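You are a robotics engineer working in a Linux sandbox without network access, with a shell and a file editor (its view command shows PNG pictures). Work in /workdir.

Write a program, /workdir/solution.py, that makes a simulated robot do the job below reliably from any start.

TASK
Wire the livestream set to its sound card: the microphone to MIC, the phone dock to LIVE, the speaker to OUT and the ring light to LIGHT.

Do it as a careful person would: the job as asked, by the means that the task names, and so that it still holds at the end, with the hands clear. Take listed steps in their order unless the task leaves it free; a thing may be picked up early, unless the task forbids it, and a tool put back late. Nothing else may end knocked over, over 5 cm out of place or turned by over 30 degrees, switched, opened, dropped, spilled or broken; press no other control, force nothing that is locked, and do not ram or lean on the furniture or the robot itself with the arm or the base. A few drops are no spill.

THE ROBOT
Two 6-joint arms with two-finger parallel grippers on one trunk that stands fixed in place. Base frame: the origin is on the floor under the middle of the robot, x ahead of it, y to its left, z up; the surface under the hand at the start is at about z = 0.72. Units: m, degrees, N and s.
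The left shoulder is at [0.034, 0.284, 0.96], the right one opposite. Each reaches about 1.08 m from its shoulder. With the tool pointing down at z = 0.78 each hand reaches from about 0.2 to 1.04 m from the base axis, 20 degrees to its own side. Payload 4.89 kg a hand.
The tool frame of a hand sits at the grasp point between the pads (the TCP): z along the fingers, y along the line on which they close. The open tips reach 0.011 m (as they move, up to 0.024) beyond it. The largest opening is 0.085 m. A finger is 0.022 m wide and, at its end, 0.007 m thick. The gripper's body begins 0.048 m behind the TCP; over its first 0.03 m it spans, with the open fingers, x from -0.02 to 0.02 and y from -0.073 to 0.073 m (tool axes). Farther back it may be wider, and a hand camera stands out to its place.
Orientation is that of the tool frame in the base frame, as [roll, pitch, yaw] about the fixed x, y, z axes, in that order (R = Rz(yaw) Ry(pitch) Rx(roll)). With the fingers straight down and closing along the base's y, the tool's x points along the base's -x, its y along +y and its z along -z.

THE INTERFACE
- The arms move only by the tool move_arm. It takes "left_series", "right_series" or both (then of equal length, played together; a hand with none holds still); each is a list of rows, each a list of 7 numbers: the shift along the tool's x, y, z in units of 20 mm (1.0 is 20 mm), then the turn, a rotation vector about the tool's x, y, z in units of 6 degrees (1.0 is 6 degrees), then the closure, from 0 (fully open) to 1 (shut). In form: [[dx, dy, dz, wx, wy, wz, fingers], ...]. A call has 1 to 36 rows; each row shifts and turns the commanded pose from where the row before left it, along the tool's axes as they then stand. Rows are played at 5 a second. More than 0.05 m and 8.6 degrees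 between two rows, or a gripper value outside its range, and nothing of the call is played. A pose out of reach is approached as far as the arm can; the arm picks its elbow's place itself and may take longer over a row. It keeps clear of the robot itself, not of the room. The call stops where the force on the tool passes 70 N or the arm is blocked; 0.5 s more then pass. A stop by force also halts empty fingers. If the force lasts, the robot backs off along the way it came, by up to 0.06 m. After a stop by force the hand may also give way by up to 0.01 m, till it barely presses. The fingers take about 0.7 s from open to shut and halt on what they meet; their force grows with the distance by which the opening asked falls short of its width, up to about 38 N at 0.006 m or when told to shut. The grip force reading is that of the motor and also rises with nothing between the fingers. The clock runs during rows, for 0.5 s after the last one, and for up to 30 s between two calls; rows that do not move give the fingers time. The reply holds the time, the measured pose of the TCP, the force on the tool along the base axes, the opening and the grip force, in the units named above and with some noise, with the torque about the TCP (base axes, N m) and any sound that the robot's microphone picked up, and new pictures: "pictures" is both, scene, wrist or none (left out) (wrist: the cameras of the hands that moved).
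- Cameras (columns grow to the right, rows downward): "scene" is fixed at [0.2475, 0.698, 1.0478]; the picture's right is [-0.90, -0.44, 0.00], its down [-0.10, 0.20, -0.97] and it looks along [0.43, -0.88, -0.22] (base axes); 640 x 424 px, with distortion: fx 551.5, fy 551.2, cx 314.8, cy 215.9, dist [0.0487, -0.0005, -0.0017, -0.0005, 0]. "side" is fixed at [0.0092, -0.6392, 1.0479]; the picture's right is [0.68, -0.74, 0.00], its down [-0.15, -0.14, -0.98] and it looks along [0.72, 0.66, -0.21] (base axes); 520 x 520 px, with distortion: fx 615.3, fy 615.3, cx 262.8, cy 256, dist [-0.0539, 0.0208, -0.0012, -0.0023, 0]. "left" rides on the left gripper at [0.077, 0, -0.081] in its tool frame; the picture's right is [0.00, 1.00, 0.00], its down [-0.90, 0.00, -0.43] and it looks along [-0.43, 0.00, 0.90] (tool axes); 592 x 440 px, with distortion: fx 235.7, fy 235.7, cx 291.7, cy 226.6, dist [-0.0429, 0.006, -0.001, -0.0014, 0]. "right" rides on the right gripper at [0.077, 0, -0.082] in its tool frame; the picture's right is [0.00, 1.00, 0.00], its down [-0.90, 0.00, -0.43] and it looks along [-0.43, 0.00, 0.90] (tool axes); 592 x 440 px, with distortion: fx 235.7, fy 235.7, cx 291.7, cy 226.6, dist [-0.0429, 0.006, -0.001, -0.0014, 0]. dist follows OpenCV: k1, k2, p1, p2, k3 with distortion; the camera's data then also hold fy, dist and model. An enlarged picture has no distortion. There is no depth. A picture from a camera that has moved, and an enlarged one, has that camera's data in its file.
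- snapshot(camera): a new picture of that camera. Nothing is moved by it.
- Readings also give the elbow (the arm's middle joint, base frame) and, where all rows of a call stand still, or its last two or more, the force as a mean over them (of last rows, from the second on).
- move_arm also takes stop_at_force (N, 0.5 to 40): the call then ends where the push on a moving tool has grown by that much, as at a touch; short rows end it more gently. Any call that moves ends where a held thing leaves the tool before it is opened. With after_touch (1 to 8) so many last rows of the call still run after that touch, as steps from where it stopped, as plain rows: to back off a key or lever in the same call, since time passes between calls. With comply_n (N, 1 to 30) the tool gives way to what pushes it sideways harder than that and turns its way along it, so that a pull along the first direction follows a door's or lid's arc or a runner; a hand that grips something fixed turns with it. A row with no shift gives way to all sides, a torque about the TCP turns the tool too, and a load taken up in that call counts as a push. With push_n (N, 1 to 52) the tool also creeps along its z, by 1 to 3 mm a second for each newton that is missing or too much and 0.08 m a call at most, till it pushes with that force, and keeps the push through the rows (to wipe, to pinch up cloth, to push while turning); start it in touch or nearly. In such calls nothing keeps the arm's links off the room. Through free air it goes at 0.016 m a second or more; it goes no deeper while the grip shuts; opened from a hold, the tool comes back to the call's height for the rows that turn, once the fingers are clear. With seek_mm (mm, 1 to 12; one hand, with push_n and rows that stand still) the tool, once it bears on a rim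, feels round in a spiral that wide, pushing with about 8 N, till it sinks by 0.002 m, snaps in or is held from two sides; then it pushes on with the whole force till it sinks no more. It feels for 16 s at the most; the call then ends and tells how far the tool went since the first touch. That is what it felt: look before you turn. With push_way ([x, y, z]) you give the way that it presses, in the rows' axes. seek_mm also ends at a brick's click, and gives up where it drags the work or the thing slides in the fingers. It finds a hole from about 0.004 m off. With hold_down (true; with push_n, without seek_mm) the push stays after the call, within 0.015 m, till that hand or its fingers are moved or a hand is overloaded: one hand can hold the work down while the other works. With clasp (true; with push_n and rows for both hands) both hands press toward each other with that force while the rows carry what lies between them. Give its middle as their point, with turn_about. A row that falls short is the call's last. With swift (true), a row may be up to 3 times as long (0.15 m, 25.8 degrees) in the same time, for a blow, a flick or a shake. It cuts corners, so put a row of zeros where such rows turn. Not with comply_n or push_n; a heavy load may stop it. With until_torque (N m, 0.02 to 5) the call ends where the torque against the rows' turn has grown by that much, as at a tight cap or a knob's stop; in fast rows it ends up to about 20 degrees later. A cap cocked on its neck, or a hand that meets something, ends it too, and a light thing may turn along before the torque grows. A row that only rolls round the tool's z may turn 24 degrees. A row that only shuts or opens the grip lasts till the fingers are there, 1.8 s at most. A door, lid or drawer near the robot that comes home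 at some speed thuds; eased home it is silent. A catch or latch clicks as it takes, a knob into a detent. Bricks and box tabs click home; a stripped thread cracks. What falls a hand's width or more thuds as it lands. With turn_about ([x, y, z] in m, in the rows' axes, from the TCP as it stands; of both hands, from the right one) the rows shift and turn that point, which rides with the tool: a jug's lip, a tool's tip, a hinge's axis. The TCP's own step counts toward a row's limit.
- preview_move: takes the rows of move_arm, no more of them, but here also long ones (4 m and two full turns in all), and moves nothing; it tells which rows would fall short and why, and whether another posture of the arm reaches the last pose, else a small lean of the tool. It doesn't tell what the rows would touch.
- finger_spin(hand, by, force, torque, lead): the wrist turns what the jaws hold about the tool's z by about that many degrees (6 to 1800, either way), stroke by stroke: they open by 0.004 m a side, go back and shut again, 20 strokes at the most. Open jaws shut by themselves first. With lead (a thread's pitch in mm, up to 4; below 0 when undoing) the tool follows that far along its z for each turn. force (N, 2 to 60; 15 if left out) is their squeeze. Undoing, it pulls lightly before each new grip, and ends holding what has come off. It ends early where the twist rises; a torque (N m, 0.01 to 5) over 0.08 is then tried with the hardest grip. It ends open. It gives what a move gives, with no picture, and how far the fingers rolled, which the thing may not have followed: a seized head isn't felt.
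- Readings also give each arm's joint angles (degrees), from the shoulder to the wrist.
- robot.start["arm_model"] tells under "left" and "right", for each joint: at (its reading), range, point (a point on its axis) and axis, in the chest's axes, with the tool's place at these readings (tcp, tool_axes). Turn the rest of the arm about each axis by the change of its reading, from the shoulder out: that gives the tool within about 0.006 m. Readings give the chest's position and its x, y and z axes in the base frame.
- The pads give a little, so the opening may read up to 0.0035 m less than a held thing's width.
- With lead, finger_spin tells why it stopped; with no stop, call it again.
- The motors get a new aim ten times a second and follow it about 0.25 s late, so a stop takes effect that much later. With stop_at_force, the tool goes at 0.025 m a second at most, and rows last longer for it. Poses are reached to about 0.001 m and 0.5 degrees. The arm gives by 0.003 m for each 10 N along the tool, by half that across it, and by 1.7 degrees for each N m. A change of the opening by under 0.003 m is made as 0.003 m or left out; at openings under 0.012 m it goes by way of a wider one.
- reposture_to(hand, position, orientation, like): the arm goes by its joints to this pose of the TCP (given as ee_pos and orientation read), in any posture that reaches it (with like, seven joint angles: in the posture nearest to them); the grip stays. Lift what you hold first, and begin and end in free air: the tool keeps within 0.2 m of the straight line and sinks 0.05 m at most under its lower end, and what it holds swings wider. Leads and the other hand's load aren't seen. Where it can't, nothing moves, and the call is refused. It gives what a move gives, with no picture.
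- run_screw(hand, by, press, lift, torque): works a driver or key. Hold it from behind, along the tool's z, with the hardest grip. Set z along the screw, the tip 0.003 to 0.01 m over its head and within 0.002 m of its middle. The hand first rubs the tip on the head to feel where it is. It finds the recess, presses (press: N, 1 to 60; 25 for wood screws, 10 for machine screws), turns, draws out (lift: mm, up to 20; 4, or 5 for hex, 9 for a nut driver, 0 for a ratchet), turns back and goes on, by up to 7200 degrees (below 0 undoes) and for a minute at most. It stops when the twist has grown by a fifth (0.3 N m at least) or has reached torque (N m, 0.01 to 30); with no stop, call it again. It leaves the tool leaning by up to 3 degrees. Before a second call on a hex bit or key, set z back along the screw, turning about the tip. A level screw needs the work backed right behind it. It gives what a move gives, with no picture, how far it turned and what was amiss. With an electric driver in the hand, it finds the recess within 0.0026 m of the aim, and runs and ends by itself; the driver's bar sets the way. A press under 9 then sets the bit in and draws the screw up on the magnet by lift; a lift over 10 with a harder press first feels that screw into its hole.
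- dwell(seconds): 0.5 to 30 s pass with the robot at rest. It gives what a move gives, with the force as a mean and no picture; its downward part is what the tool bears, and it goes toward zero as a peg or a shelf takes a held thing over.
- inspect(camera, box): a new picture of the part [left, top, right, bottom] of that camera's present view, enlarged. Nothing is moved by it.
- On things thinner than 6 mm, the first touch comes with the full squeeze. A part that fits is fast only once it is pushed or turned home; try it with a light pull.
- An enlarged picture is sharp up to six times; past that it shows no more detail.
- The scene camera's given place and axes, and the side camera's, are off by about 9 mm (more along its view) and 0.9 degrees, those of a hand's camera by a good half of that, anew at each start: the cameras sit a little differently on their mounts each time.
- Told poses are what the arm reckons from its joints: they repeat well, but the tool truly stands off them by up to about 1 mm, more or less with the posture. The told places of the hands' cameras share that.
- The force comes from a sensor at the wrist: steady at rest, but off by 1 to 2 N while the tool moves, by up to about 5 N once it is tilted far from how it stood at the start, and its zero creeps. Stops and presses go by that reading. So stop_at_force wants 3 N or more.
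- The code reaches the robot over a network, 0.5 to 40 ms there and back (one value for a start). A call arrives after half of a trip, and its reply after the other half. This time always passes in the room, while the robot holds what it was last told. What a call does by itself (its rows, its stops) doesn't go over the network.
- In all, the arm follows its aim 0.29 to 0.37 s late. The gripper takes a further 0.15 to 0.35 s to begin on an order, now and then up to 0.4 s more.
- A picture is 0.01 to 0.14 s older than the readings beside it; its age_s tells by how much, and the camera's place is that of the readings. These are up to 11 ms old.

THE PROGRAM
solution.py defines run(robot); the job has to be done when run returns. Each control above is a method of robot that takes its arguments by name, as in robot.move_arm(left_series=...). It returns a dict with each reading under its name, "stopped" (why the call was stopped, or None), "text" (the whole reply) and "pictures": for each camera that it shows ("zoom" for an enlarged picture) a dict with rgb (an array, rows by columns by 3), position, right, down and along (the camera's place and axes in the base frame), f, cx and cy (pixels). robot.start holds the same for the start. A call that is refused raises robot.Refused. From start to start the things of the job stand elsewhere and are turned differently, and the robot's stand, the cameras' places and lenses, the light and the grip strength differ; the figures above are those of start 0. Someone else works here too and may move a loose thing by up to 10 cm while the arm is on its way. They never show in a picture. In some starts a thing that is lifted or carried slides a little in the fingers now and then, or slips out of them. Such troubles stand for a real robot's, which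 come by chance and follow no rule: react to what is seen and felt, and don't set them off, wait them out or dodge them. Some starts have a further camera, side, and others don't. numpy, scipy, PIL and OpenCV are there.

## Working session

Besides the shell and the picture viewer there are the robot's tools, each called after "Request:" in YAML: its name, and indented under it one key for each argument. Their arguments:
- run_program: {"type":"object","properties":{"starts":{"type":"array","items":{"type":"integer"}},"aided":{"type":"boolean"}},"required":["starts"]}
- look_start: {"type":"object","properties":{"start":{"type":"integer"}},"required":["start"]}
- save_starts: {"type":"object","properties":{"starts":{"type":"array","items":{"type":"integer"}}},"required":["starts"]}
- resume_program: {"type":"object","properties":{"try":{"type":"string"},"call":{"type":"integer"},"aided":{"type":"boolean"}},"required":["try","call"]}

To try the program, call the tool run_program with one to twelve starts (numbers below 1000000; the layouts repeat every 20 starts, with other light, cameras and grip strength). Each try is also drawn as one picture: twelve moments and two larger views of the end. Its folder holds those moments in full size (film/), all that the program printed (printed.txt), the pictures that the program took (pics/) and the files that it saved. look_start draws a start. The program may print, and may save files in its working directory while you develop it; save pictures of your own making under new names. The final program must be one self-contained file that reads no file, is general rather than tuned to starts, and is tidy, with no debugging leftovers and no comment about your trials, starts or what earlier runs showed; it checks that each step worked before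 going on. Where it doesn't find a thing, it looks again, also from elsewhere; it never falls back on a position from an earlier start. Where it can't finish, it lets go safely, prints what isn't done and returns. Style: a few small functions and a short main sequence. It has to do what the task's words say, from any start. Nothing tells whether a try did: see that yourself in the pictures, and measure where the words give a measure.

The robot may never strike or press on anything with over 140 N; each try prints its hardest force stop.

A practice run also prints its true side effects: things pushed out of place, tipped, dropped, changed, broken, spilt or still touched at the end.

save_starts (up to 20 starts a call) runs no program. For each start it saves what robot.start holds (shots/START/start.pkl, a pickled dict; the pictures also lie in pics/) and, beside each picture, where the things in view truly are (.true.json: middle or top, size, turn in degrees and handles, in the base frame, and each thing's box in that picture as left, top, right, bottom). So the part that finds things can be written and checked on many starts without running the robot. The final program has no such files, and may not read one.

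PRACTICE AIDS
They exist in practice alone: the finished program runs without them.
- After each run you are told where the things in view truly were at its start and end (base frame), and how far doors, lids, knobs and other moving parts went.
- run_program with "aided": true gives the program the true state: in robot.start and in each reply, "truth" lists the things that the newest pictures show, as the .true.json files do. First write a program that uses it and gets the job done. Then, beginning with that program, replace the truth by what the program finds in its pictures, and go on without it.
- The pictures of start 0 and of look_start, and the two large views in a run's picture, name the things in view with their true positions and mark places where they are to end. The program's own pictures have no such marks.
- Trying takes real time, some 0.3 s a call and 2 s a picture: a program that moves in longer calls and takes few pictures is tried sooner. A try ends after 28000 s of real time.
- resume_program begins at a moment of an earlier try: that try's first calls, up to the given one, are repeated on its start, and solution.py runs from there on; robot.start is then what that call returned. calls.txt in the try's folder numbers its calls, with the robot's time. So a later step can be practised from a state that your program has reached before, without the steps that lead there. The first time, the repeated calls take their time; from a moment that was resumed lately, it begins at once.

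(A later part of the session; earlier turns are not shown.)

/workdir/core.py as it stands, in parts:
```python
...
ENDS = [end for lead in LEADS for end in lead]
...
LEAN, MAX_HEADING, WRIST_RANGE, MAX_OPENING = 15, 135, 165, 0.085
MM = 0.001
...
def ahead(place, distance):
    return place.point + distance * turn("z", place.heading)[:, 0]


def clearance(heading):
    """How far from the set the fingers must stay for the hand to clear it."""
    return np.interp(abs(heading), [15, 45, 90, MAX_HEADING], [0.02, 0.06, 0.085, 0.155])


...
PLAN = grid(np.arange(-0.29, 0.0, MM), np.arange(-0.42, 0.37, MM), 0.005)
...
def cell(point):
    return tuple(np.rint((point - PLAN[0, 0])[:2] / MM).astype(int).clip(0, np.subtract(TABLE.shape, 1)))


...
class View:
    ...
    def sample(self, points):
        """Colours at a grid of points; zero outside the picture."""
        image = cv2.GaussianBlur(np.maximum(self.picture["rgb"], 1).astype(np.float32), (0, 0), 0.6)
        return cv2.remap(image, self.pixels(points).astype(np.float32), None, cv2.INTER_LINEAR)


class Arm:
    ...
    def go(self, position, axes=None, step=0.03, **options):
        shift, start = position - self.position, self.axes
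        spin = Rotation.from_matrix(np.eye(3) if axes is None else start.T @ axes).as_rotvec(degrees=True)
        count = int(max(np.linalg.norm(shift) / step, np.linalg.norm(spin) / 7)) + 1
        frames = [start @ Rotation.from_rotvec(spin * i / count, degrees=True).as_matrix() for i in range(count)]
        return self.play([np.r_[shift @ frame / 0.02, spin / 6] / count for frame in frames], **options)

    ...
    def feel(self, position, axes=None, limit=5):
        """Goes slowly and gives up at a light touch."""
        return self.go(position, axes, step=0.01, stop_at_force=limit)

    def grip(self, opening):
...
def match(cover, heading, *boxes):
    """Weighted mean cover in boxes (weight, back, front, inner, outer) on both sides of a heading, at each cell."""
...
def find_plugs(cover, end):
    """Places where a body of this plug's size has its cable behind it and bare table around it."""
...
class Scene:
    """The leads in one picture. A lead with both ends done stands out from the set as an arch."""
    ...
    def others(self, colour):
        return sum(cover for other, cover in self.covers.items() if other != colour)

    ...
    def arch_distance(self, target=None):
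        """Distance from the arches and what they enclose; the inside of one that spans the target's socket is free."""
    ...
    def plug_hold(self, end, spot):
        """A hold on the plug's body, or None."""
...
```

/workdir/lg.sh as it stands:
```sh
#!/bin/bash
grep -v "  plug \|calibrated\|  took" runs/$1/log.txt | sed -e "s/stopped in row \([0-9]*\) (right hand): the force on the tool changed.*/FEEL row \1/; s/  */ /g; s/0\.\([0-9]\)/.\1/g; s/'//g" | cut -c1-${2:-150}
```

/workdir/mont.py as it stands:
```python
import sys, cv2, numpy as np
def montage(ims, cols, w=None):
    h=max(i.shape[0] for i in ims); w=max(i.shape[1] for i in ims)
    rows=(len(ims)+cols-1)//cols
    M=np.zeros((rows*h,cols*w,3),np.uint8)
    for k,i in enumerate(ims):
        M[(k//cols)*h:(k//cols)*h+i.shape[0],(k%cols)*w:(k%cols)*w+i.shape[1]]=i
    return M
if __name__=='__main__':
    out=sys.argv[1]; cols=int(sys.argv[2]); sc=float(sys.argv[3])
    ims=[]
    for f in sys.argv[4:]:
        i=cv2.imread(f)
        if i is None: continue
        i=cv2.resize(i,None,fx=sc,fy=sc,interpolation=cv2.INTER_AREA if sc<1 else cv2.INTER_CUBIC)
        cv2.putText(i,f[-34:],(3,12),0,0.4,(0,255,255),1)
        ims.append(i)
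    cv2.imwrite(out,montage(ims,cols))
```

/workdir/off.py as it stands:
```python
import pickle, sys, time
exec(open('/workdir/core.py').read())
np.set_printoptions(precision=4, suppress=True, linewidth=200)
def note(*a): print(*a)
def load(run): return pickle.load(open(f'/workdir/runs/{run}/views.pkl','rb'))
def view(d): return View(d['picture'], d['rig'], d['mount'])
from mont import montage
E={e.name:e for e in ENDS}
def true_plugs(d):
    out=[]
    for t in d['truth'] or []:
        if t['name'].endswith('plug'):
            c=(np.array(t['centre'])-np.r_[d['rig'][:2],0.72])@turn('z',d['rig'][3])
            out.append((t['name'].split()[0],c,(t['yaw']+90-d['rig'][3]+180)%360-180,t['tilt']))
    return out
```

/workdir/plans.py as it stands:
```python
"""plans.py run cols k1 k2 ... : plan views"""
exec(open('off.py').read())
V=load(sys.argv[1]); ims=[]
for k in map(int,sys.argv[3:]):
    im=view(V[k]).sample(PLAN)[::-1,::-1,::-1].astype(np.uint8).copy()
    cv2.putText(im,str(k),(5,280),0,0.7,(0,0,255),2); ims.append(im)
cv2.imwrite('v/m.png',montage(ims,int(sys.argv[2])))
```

```bash
cd /workdir && python3 - <<'E'
s=open('core.py').read()
def rep(a,b):
    global s
    assert s.count(a)==1,(s.count(a),a)
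    s=s.replace(a,b)
rep('''        return self.go(position, axes, step=0.01, stop_at_force=limit)
''','''        if np.linalg.norm(position - self.position) < 0.002:
            return self.go(position, axes)
        return self.go(position, axes, step=0.01, stop_at_force=limit)
''')
open('core.py','w').write(s)
E
cat core.py debug.py > solution.py && python3 -c "import solution"; rm -f log.txt
```

```text
(no output)
```

Request:
run_program:
  starts: [46,48,39,23,22,24]
  aided: true

```text
start 46: the program ran to its end; ended at 432 s after 302 calls; force stops 0; side effects: none; picture: runs/016_start46/film.png
truly, at the start (base frame, m): red lead middle [0.586, 0.27, 0.723]; red plug middle [0.695, 0.278, 0.727], turned -111.0 degrees; red plug middle [0.662, 0.192, 0.727], turned -111.0 degrees; white lead middle [0.567, -0.056, 0.724]; white plug middle [0.652, -0.005, 0.725], turned -87.0 degrees; white plug middle [0.657, -0.097, 0.725], turned -88.0 degrees; yellow lead middle [0.545, -0.05, 0.726]; yellow plug middle [0.615, -0.045, 0.726], turned 112.0 degrees; yellow plug middle [0.619, -0.104, 0.732], turned 36.0 degrees; black lead middle [0.513, -0.186, 0.723]; black plug middle [0.607, -0.19, 0.725], turned -126.0 degrees; black plug middle [0.568, -0.277, 0.726], turned -124.0 degrees; shadow drum middle [0.62, -0.455, 0.759], turned -90.0 degrees; electric candle middle [0.575, -0.54, 0.762], turned -90.0 degrees
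truly, at the end (base frame, m): red lead middle [0.656, 0.151, 0.743]; red plug middle [0.743, 0.24, 0.756], turned -90.0 degrees; red plug middle [0.743, 0.062, 0.756], turned -90.0 degrees; white lead middle [0.665, 0.053, 0.746]; white plug middle [0.731, 0.142, 0.756], turned -89.0 degrees; white plug middle [0.731, 0.026, 0.756], turned -89.0 degrees; yellow lead middle [0.681, -0.076, 0.743]; yellow plug middle [0.735, -0.046, 0.756], turned 91.0 degrees; yellow plug middle [0.735, -0.165, 0.756], turned 89.0 degrees; black lead middle [0.655, -0.171, 0.746]; black plug middle [0.732, -0.082, 0.756], turned -90.0 degrees; black plug middle [0.731, -0.262, 0.756], turned -90.0 degrees; phin leaflet middle [0.934, -0.01, 0.853], turned 90.0 degrees
All four leads are plugged in.

start 48: the program ran to its end; ended at 430 s after 308 calls; force stops 0; side effects: none; picture: runs/016_start48/film.png
truly, at the start (base frame, m): red lead middle [0.539, 0.215, 0.723]; red plug middle [0.639, 0.258, 0.727], turned -92.0 degrees; red plug middle [0.636, 0.166, 0.727], turned -92.0 degrees; white lead middle [0.609, 0.019, 0.723]; white plug middle [0.693, 0.063, 0.725], turned -87.0 degrees; white plug middle [0.698, -0.029, 0.725], turned -87.0 degrees; yellow lead middle [0.519, -0.034, 0.723]; yellow plug middle [0.588, 0.042, 0.726], turned -69.0 degrees; yellow plug middle [0.621, -0.044, 0.726], turned -69.0 degrees; black lead middle [0.586, -0.16, 0.723]; black plug middle [0.678, -0.12, 0.725], turned -94.0 degrees; black plug middle [0.672, -0.211, 0.726], turned -94.0 degrees; shadow drum middle [0.62, -0.455, 0.759], turned -90.0 degrees; electric candle middle [0.575, -0.54, 0.762], turned -90.0 degrees; green lantern roof middle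 [0.755, -0.555, 0.741], turned -90.0 degrees
truly, at the end (base frame, m): red lead middle [0.655, 0.151, 0.745]; red plug middle [0.742, 0.24, 0.756], turned -90.0 degrees; red plug middle [0.743, 0.062, 0.756], turned -90.0 degrees; white lead middle [0.647, 0.089, 0.746]; white plug middle [0.731, 0.142, 0.756], turned -90.0 degrees; white plug middle [0.731, 0.026, 0.756], turned -90.0 degrees; yellow lead middle [0.646, -0.106, 0.746]; yellow plug middle [0.734, -0.046, 0.756], turned -90.0 degrees; yellow plug middle [0.735, -0.165, 0.756], turned -90.0 degrees; black lead middle [0.655, -0.171, 0.746]; black plug middle [0.732, -0.082, 0.756], turned -89.0 degrees; black plug middle [0.733, -0.262, 0.756], turned -91.0 degrees; phin leaflet middle [0.934, -0.01, 0.853], turned 90.0 degrees
All four leads are plugged in.

start 39: the program ran to its end; ended at 441 s after 314 calls; force stops 0; side effects: none; picture: runs/016_start39/film.png
truly, at the start (base frame, m): red lead middle [0.399, -0.203, 0.723]; red plug middle [0.363, -0.1, 0.727], turned -6.0 degrees; red plug middle [0.454, -0.11, 0.727], turned -6.0 degrees; white lead middle [0.558, -0.169, 0.723]; white plug middle [0.522, -0.076, 0.725], turned -7.0 degrees; white plug middle [0.613, -0.087, 0.725], turned -7.0 degrees; yellow lead middle [0.677, -0.096, 0.723]; yellow plug middle [0.62, -0.012, 0.726], turned 8.0 degrees; yellow plug middle [0.711, 0.0, 0.726], turned 8.0 degrees; black lead middle [0.838, -0.141, 0.723]; black plug middle [0.771, -0.067, 0.725], turned 14.0 degrees; black plug middle [0.86, -0.044, 0.726], turned 14.0 degrees; phin leaflet middle [0.61, 0.234, 0.853], turned -180.0 degrees; red phin cup middle [0.735, 0.415, 0.75], turned -180.0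 degrees; small coffee glass middle [0.83, 0.387, 0.759], turned -180.0 degrees; gold phin cup middle [0.455, 0.405, 0.75], turned -180.0 degrees
truly, at the end (base frame, m): red lead middle [0.449, -0.044, 0.745]; red plug middle [0.36, 0.043, 0.756], turned 0.0 degrees; red plug middle [0.538, 0.043, 0.756], turned 0.0 degrees; white lead middle [0.516, -0.054, 0.746]; white plug middle [0.458, 0.031, 0.756], turned 0.0 degrees; white plug middle [0.574, 0.031, 0.756], turned 0.0 degrees; yellow lead middle [0.705, -0.053, 0.744]; yellow plug middle [0.646, 0.035, 0.756], turned 0.0 degrees; yellow plug middle [0.765, 0.035, 0.756], turned 0.0 degrees; black lead middle [0.772, -0.045, 0.748]; black plug middle [0.682, 0.032, 0.756], turned 1.0 degrees; black plug middle [0.862, 0.033, 0.756], turned 1.0 degrees; phin leaflet middle [0.61, 0.234, 0.853], turned -180.0 degrees; blue phin lid middle [0.34, 0.39, 0.737], turned -180.0 degrees; gold phin cup middle [0.455, 0.405, 0.75], turned -180.0 degrees
All four leads are plugged in.

start 23: the program ran to its end; ended at 358 s after 271 calls; force stops 0; side effects: none; picture: runs/016_start23/film.png
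truly, at the start (base frame, m): red lead middle [0.409, -0.229, 0.719]; red plug middle [0.357, -0.133, 0.727], turned 3.0 degrees; red plug middle [0.449, -0.128, 0.727], turned 3.0 degrees; white lead middle [0.615, -0.099, 0.724]; white plug middle [0.601, -0.001, 0.725], turned -20.0 degrees; white plug middle [0.688, -0.032, 0.725], turned -20.0 degrees; yellow lead middle [0.684, -0.127, 0.723]; yellow plug middle [0.645, -0.034, 0.726], turned -4.0 degrees; yellow plug middle [0.737, -0.04, 0.726], turned -4.0 degrees; black lead middle [0.855, -0.13, 0.723]; black plug middle [0.813, -0.039, 0.725], turned -3.0 degrees; black plug middle [0.905, -0.044, 0.726], turned -3.0 degrees; phin leaflet middle [0.61, 0.234, 0.853], turned -180.0 degrees; gold phin cup middle [0.455, 0.405, 0.75], turned -180.0 degrees
truly, at the end (base frame, m): red lead middle [0.449, -0.045, 0.746]; red plug middle [0.36, 0.043, 0.756], turned 0.0 degrees; red plug middle [0.538, 0.043, 0.756], turned 0.0 degrees; white lead middle [0.516, -0.054, 0.75]; white plug middle [0.458, 0.031, 0.756], turned 0.0 degrees; white plug middle [0.574, 0.031, 0.757], turned 0.0 degrees; yellow lead middle [0.705, -0.054, 0.743]; yellow plug middle [0.646, 0.035, 0.756], turned 0.0 degrees; yellow plug middle [0.765, 0.034, 0.756], turned 0.0 degrees; black lead middle [0.771, -0.045, 0.747]; black plug middle [0.682, 0.032, 0.756], turned 0.0 degrees; black plug middle [0.862, 0.033, 0.756], turned 0.0 degrees; phin leaflet middle [0.61, 0.234, 0.853], turned -180.0 degrees; blue phin lid middle [0.34, 0.39, 0.737], turned -180.0 degrees; gold phin cup middle [0.455, 0.405, 0.75], turned -180.0 degrees
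All four leads are plugged in.

start 22: the program ran to its end; ended at 1207 s after 823 calls; force stops 0; side effects: none; picture: runs/016_start22/film.png
truly, at the start (base frame, m): red lead middle [0.533, 0.232, 0.723]; red plug middle [0.642, 0.229, 0.727], turned -117.0 degrees; red plug middle [0.601, 0.147, 0.727], turned -116.0 degrees; white lead middle [0.57, 0.081, 0.723]; white plug middle [0.668, 0.095, 0.725], turned -110.0 degrees; white plug middle [0.636, 0.008, 0.725], turned -110.0 degrees; yellow lead middle [0.545, -0.034, 0.723]; yellow plug middle [0.645, -0.051, 0.726], turned -126.0 degrees; yellow plug middle [0.59, -0.125, 0.726], turned -126.0 degrees; black lead middle [0.605, -0.24, 0.723]; black plug middle [0.703, -0.221, 0.725], turned -107.0 degrees; black plug middle [0.677, -0.309, 0.726], turned -106.0 degrees; shadow drum middle [0.62, -0.455, 0.759], turned -90.0 degrees; electric candle middle [0.575, -0.54, 0.762], turned -90.0 degrees; sweets tray leaflet middle [0.934, -0.45, 0.853], turned 90.0 degrees; green lantern roof middle [0.755, -0.555, 0.741], turned -90.0 degrees
truly, at the end (base frame, m): red lead middle [0.655, 0.152, 0.745]; red plug middle [0.743, 0.24, 0.756], turned -90.0 degrees; red plug middle [0.742, 0.062, 0.756], turned -90.0 degrees; white lead middle [0.646, 0.084, 0.746]; white plug middle [0.731, 0.142, 0.756], turned -90.0 degrees; white plug middle [0.731, 0.026, 0.756], turned -90.0 degrees; yellow lead middle [0.646, -0.106, 0.745]; yellow plug middle [0.734, -0.046, 0.756], turned -90.0 degrees; yellow plug middle [0.735, -0.165, 0.756], turned -90.0 degrees; black lead middle [0.632, -0.24, 0.734]; black plug middle [0.701, -0.233, 0.725], turned -119.0 degrees;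 black plug middle [0.731, -0.262, 0.756], turned -89.0 degrees; phin leaflet middle [0.934, -0.01, 0.853], turned 90.0 degrees
Not plugged in: LIGHT

start 24: the program ran to its end; ended at 373 s after 279 calls; force stops 0; side effects: none; picture: runs/016_start24/film.png
truly, at the start (base frame, m): red lead middle [0.524, 0.223, 0.723]; red plug middle [0.63, 0.25, 0.727], turned -101.0 degrees; red plug middle [0.612, 0.16, 0.727], turned -101.0 degrees; white lead middle [0.528, 0.084, 0.723]; white plug middle [0.625, 0.102, 0.725], turned -108.0 degrees; white plug middle [0.597, 0.014, 0.725], turned -108.0 degrees; yellow lead middle [0.532, -0.126, 0.723]; yellow plug middle [0.614, -0.066, 0.726], turned -81.0 degrees; yellow plug middle [0.629, -0.157, 0.726], turned -81.0 degrees; black lead middle [0.485, -0.297, 0.723]; black plug middle [0.567, -0.241, 0.725], turned -83.0 degrees; black plug middle [0.578, -0.332, 0.726], turned -83.0 degrees; shadow drum middle [0.57, -0.505, 0.759], turned -90.0 degrees; sweets tray leaflet middle [0.884, -0.5, 0.853], turned 90.0 degrees; green lantern roof middle [0.705, -0.605, 0.741], turned -90.0 degrees; electric candle middle [0.525, -0.59, 0.762], turned -90.0 degrees
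truly, at the end (base frame, m): red lead middle [0.605, 0.101, 0.747]; red plug middle [0.693, 0.19, 0.756], turned -90.0 degrees; red plug middle [0.693, 0.012, 0.756], turned -90.0 degrees; white lead middle [0.597, 0.034, 0.744]; white plug middle [0.681, 0.092, 0.756], turned -90.0 degrees; white plug middle [0.681, -0.024, 0.756], turned -90.0 degrees; yellow lead middle [0.597, -0.155, 0.743]; yellow plug middle [0.685, -0.096, 0.756], turned -90.0 degrees; yellow plug middle [0.685, -0.215, 0.756], turned -90.0 degrees; black lead middle [0.605, -0.221, 0.746]; black plug middle [0.682, -0.132, 0.756], turned -90.0 degrees; black plug middle [0.682, -0.312, 0.755], turned -90.0 degrees; phin leaflet middle [0.884, -0.06, 0.853], turned 90.0 degrees
All four leads are plugged in.
```

```bash
cd /workdir && ./lg.sh 016_start22 150 | head -50; for s in 46 48 39; do echo == $s; ./lg.sh 016_start$s 120 | grep -v "hold\|SNAP"; done
```

```text
[ 14] sees {MIC: ([-.154, .164], -25, .96)}
[ 14] hold MIC [-.1576 .1657 0. ] -25 .015 .0055
[ 15] push SNAP peak 17 -10:10 -9:14 -7:17 -4:15 -2:15 1:15!
[ 17] sees {microphone: ([-.106, .237], 55, .94)}
[ 17] hold microphone [-.1083 .2337 0. ] 55 .015 .0055
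[ 18] push SNAP peak 19 -9:16 -9:19 -6:19 -2:18 -0:19 2:19!
[ 20] sees {dock: ([-.074, .105], -20, .82)}
[ 20] drag [-.14 .129 0. ] -25 by [-.053 -.023 0. ] 0
[ 22] sees {dock: ([-.126, .092], -15, .84)}
[ 22] hold dock [-.1299 .093 0. ] -15 .014 .0055
[ 23] push SNAP peak 21 -5:3 -4:7 -3:12 -2:15 -1:21 2:19!
[ 25] sees {LIVE: ([-.104, .022], -45, .84)}
[ 25] hold LIVE [-.1068 .0248 0. ] -45 .014 .0055
[ 26] push SNAP peak 17 -6:0 -4:3 -3:7 -2:11 -1:17 2:13!
[ 28] sees {speaker: ([-.158, -.111], -35, .98)}
[ 28] hold speaker [-.1613 -.1087 0. ] -35 .012 .0055
[ 29] push SNAP peak 20 -10:6 -8:7 -7:12 -6:15 -5:20 -2:16!
[ 31] sees {OUT: ([-.087, -.038], 30, .92)}
[ 31] hold OUT [-.0905 -.04 0. ] 30 .012 .0055
[ 32] push SNAP peak 15 -9:4 -6:4 -5:6 -4:12 -3:15 0:13!
[ 34] sees {LIGHT: ([-.044, -.209], -15, .78)}
[ 35] sees {ring light: ([-.069, -.298], -15, .89)}
[ 35] hold ring light [-.0729 -.297 0. ] -15 .012 .0055
[ 36] push SNAP peak 14 -9:0 -7:5 -6:6 -5:10 -4:14 -1:13!
[ 38] sees {LIGHT: ([-.043, -.21], -20, .78)}
[ 38] drag [-.075 -.199 0. ] -15 by [-.028 -.024 0. ] 0
[ 40] sees {LIGHT: ([-.045, -.216], -25, .87)}
[ 40] drag [-.077 -.201 0. ] -25 by [-.026 -.018 0. ] 0
[ 42] sees {LIGHT: ([-.043, -.222], -30, .8)}
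[ 42] drag [-.073 -.205 0. ] -25 by [-.028 -.012 0. ] 0
[ 44] sees {LIGHT: ([-.045, -.218], -25, .85)}
[ 44] drag [-.077 -.203 0. ] -25 by [-.026 -.016 0. ] 0
[ 46] sees {LIGHT: ([-.045, -.221], -30, .83)}
[ 46] drag [-.076 -.204 0. ] -25 by [-.026 -.013 0. ] 0
[ 48] sees {LIGHT: ([-.045, -.219], -25, .85)}
[ 48] drag [-.076 -.204 0. ] -25 by [-.026 -.015 0. ] 0
[ 50] sees {LIGHT: ([-.045, -.221], -30, .83)}
[ 50] drag [-.075 -.205 0. ] -25 by [-.026 -.013 0. ] 0
[ 52] sees {LIGHT: ([-.046, -.218], -25, .89)}
[ 52] drag [-.078 -.203 0. ] -25 by [-.025 -.016 0. ] 0
[ 54] sees {LIGHT: ([-.045, -.222], -30, .81)}
[ 54] drag [-.075 -.205 0. ] -25 by [-.026 -.012 0. ] 0
[ 56] sees {LIGHT: ([-.046, -.219], -25, .88)}
[ 56] drag [-.077 -.204 0. ] -25 by [-.025 -.015 0. ] 0
[ 58] sees {LIGHT: ([-.045, -.221], -30, .8)}
[ 58] drag [-.075 -.205 0. ] -25 by [-.026 -.013 0. ] 0
[ 61] sees {LIGHT: ([-.045, -.22], -25, .85)}
[ 61] drag [-.076 -.204 0. ] -25 by [-.026 -.014 0. ] 0
[ 63] sees {LIGHT: ([-.045, -.22], -25, .85)}
[ 63] drag [-.077 -.204 0. ] -25 by [-.026 -.014 0. ] 0
== 46
[ 14] sees {MIC: ([-.092, .207], -20, .93)}
[ 17] sees {microphone: ([-.075, .243], 45, .94)}
[ 20] sees {dock: ([-.091, .005], 5, .87)}
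[ 23] sees {LIVE: ([-.086, -.073], -65, .75)}
[ 26] sees {speaker: ([-.099, -.032], -85, .87)}
[ 27] sees {OUT: ([-.098, -.008], -15, .77)}
[ 27] drag [-.102 .014 0. ] -85 by [-.02 0. 0. ] 0
[ 29] sees {speaker: ([-.117, -.028], -90, .96)}
[ 32] sees {OUT: ([-.201, .029], 175, .9)}
[ 32] drag [-.166 .026 0. ] -5 by [ .011 -.019 0. ] -50
[ 34] sees {OUT: ([-.174, .068], 120, .92)}
[ 37] sees {LIGHT: ([-.139, -.176], -35, .9)}
[ 40] sees {ring light: ([-.168, -.249], -85, .91)}
[ 42] VERDICT r:microphone(1) r:MIC(1) w:dock(-11) w:LIVE(-11) y:OUT(-7) y:speaker(-7) b:LIGHT(-10) b:ring light(-11)
== 48
[ 14] sees {MIC: ([-.12, .177], 0, .95)}
[ 17] sees {microphone: ([-.111, .252], 60, .94)}
[ 20] sees {dock: ([-.051, .073], 5, .67)}
[ 20] drag [-.094 .072 0. ] -5 by [-.02 -.023 0. ] 0
[ 22] sees {dock: ([-.068, .052], 0, .88)}
[ 25] sees {LIVE: ([-.043, -.006], -30, .93)}
[ 28] sees {OUT: ([-.14, .059], 15, .97)}
[ 28] drag [-.174 .05 0. ] 15 by [-.022 -.008 0. ] 0
[ 30] sees {speaker: ([-.126, -.035], 15, .96)}
[ 33] sees {OUT: ([-.148, .028], 80, .96)}
[ 36] sees {LIGHT: ([-.068, -.109], -5, .85)}
[ 39] sees {ring light: ([-.07, -.201], -25, .88)}
[ 41] VERDICT r:microphone(-0) r:MIC(1) w:dock(-11) w:LIVE(-11) y:OUT(-8) y:speaker(-7) b:LIGHT(-10) b:ring light(-9)
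== 39
[ 15] sees {MIC: ([-.166, .158], -5, .97)}
[ 18] sees {microphone: ([-.143, .239], 70, .96)}
[ 21] sees {dock: ([-.119, .089], -5, .85)}
[ 24] sees {LIVE: ([-.12, .002], -50, .84)}
[ 27] sees {speaker: ([-.047, -.101], 10, .89)}
[ 28] sees {OUT: ([-.059, -.01], 10, .89)}
[ 31] sees {speaker: ([-.046, -.104], 10, .89)}
[ 31] drag [-.081 -.109 0. ] 5 by [-.025 0. 0. ] 0
[ 33] sees {speaker: ([-.057, -.125], -15, .89)}
[ 36] sees {LIGHT: ([-.113, -.162], 15, .86)}
[ 36] drag [-.147 -.171 0. ] 15 by [-.029 -.013 0. ] 0
[ 38] sees {LIGHT: ([-.143, -.175], 15, .86)}
[ 41] sees {ring light: ([-.087, -.241], -50, .92)}
[ 43] VERDICT r:microphone(1) r:MIC(1) w:dock(-11) w:LIVE(-11) y:OUT(-7) y:speaker(-7) b:LIGHT(-10) b:ring light(-9)
```

```bash
cd /workdir && python3 plans.py 016_start22 2 33 34 38 39 40 44 && cp v/m.png v/m1.png && python3 plans.py 016_start46 2 25 28 31 33 36 42 && cp v/m.png v/m2.png; sed -n '/\[ 38\]/,/\[ 44\]/p' runs/016_start22/log.txt
```

```text
[ 38]   sees {'LIGHT': ([-0.043, -0.21], -20, 0.78)}
[ 38]   drag [-0.075 -0.199  0.   ] -15 by [-0.028 -0.024  0.   ] 0
[ 38]   took 0.0032 [0.0002 0.0001 0.0006] [0.7008 0.5991 0.    ]
[ 40]   sees {'LIGHT': ([-0.045, -0.216], -25, 0.87)}
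[ 40]   drag [-0.077 -0.201  0.   ] -25 by [-0.026 -0.018  0.   ] 0
[ 40]   took 0.0027 [-0.0008  0.0002  0.0007] [ 0.8003  0.199  -0.4   ]
[ 42]   sees {'LIGHT': ([-0.043, -0.222], -30, 0.8)}
[ 42]   drag [-0.073 -0.205  0.   ] -25 by [-0.028 -0.012  0.   ] 0
[ 42]   took 0.0027 [-0.0005 -0.0006  0.    ] [ 0.4003  0.1995 -0.5   ]
[ 44]   sees {'LIGHT': ([-0.045, -0.218], -25, 0.85)}Traceback (most recent call last):
  File "/workdir/plans.py", line 5, in <module>
    im=view(V[k]).sample(PLAN)[::-1,::-1,::-1].astype(np.uint8).copy()
            ~^^^
IndexError: list index out of range
```

View /workdir/v/m1.png

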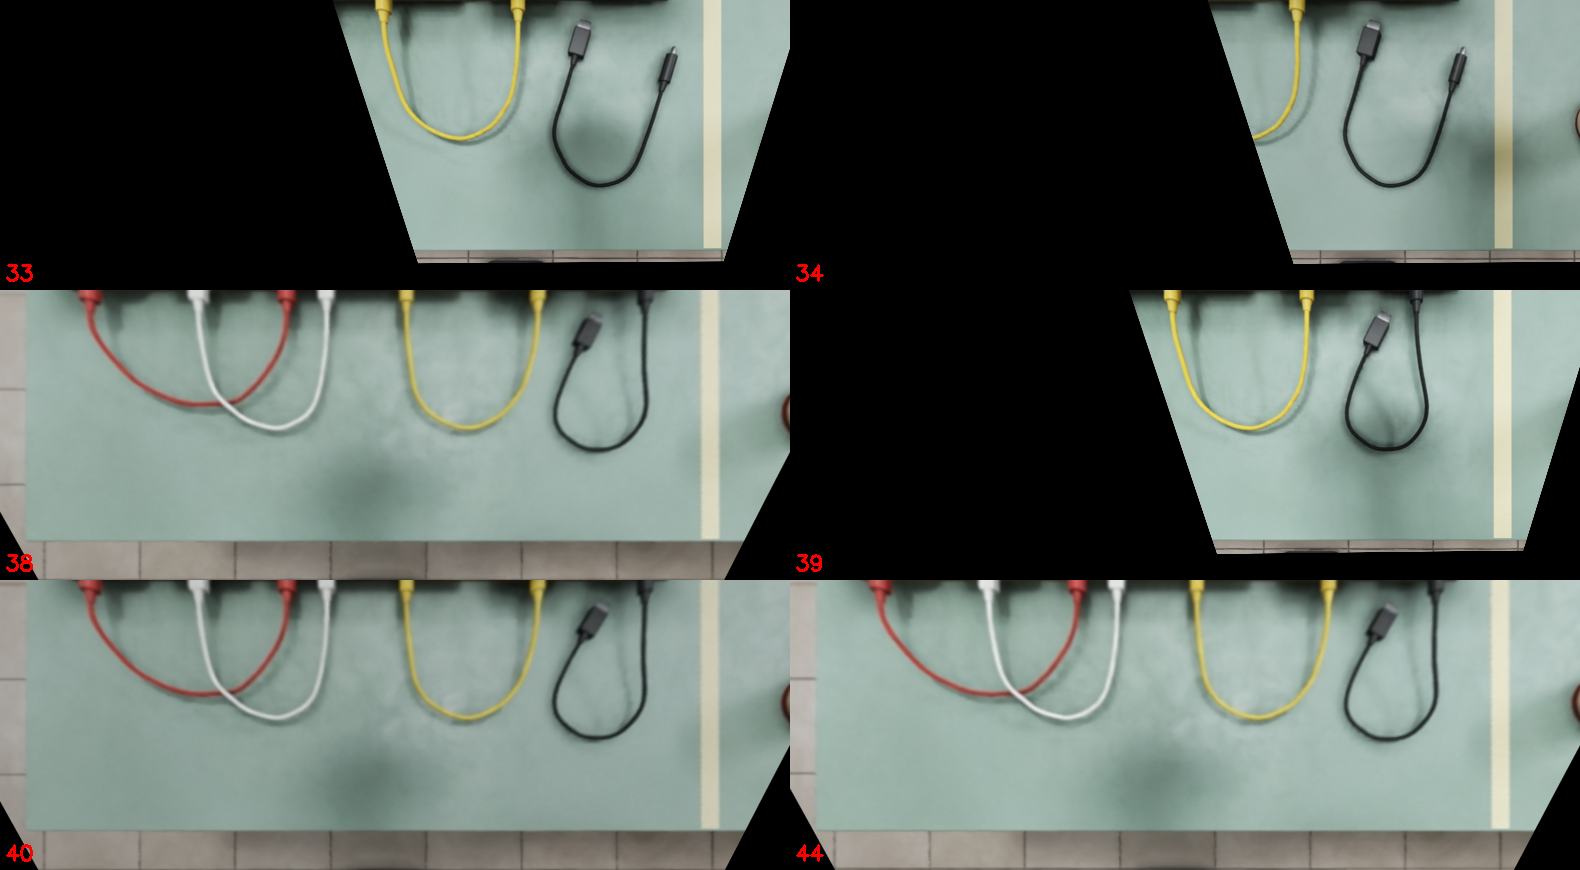

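View /workdir/v/m2.png

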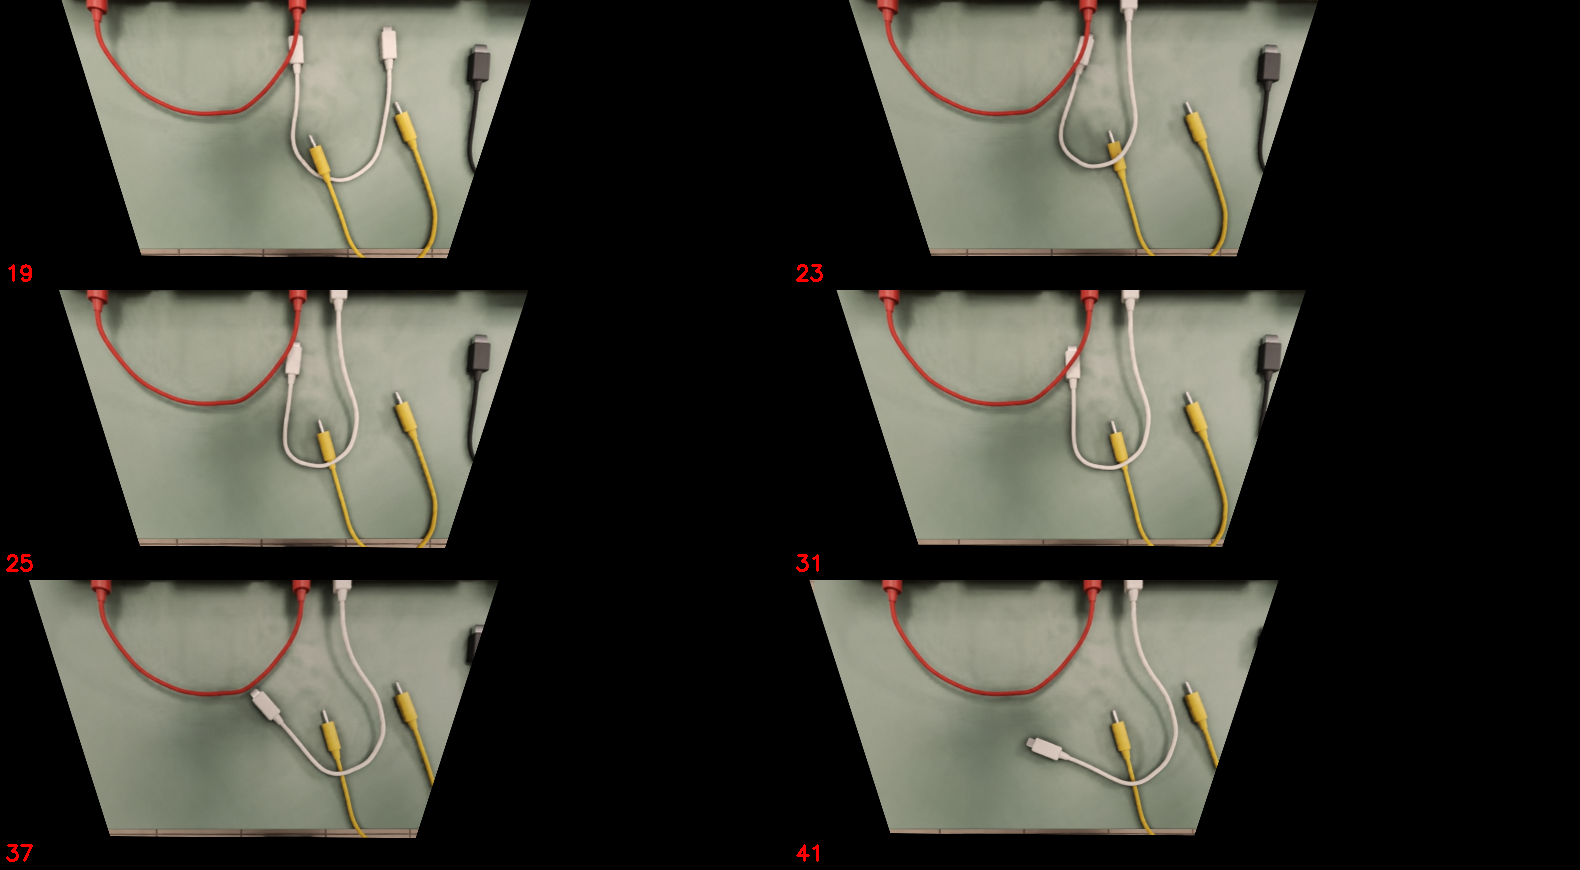

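```bash
cd /workdir && cat >> off.py <<'E'
class Mock:
    def __init__(s,d): s.d=d
    def look(s,box=None): return view(s.d)
    def can_face(s,h): return abs(h)<=MAX_HEADING and (s.d['rig'][3]<45 or h<=90)
def scene(d,names): return Scene(Mock(d),{E[n] for n in names})
def show(sc,d):
    im=view(d).sample(PLAN).astype(np.uint8).copy()
    c=np.zeros_like(im)
    for k,col in dict(red=(255,0,0),yellow=(255,255,0),white=(255,255,255),black=(0,120,255)).items():
        c=np.maximum(c,(sc.covers[k][...,None]*col).astype(np.uint8))
    return np.vstack([im[::-1,::-1,::-1],c[::-1,::-1,::-1]])
E
cat > t1.py <<'E'
exec(open('off.py').read())
ALL=[e.name for e in ENDS]
ims=[]
for run,k,n,done in [('016_start22',33,'LIGHT',ALL[:6]),('016_start22',39,'LIGHT',ALL[:6]+['ring light']),('016_start39',26,'speaker',ALL[:4]),('016_start39',35,'LIGHT',ALL[:6]),('015_start33',46,'ring light',ALL[:7]),('015_start33',27,'LIVE',ALL[:3])]:
    d=load(run)[k]; sc=scene(d,done); end=E[n]
    sp=[s for s in find_plugs(sc.covers[end.colour],end)]
    print(run,k,[(s.point.round(3),s.heading,round(s.score,2)) for s in sp])
    for s in sp[:2]:
        ar=sc.arch_distance(end); inner,outer=end.width/2+MM,end.width/2+0.0035+0.009
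        print('   arch',ar[cell(s.point)],'others',match(sc.others(end.colour),s.heading,(1,-0.013,0.013,inner,outer))[cell(ahead(s,-0.004))],'own',match(sc.covers[end.colour],s.heading,(1,-0.013,0.013,inner+0.003,outer))[cell(ahead(s,-0.004))],clearance(s.heading),sc.plug_hold(end,s))
    ims.append(show(sc,d)[:,200:])
cv2.imwrite('v/m.png',montage(ims,3))
E
python3 t1.py
```

```text
016_start22 33 [(array([-0.044, -0.209,  0.   ]), np.int64(-15), np.float64(0.78)), (array([-0.069, -0.298,  0.   ]), np.int64(-15), np.float64(0.69))]
   arch 0.05634505 others 0.050643954 own -3.5299565e-17 0.02 None
   arch 0.14325023 others 9.880985e-18 own 4.2901957e-17 0.02 Hold(point=array([-0.0729, -0.297 ,  0.    ]), heading=np.int64(-15), width=0.017, play=0.0055)
016_start22 39 [(array([-0.045, -0.216,  0.   ]), np.int64(-25), np.float64(0.87))]
   arch 0.063985065 others 0.13399966 own -8.176069e-18 0.03333333333333333 None
016_start39 26 [(array([-0.059, -0.01 ,  0.   ]), np.int64(10), np.float64(0.91)), (array([-0.047, -0.101,  0.   ]), np.int64(10), np.float64(0.89))]
   arch 0.053480044 others -4.4408923e-19 own -4.025319e-19 0.02 Hold(point=array([-0.0629, -0.0107,  0.    ]), heading=np.int64(10), width=0.012, play=0.0055)
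   arch 0.13847521 others 0.027011363 own 8.2347114e-17 0.02 None
016_start39 35 [(array([-0.113, -0.162,  0.   ]), np.int64(15), np.float64(0.86)), (array([-0.09 , -0.251,  0.   ]), np.int64(15), np.float64(0.77))]
   arch 0.021080203 others 0.00059539574 own -2.480728e-17 0.02 None
   arch 0.09782443 others 4.402633e-18 own 5.4817243e-17 0.02 Hold(point=array([-0.0939, -0.252 ,  0.    ]), heading=np.int64(15), width=0.017, play=0.0055)
015_start33 46 [(array([-0.101, -0.243,  0.   ]), np.int64(-55), np.float64(0.92)), (array([-0.016, -0.045,  0.   ]), np.int64(95), np.float64(0.51)), (array([-0.016, -0.163,  0.   ]), np.int64(100), np.float64(0.51))]
   arch 0.099320136 others 0.030902432 own 2.1345958e-17 0.06555555555555556 None
   arch 0.0 others 0.00585723 own 0.07809277 0.09277777777777778 None
015_start33 27 [(array([-0.037, -0.023,  0.   ]), np.int64(-35), np.float64(0.92)), (array([-0.025,  0.174,  0.   ]), np.int64(10), np.float64(0.58))]
   arch 0.10123014 others 0.0004921921 own -5.0593685e-17 0.04666666666666666 None
   arch 0.0 others 0.02567685 own 2.842171e-17 0.02 None
```

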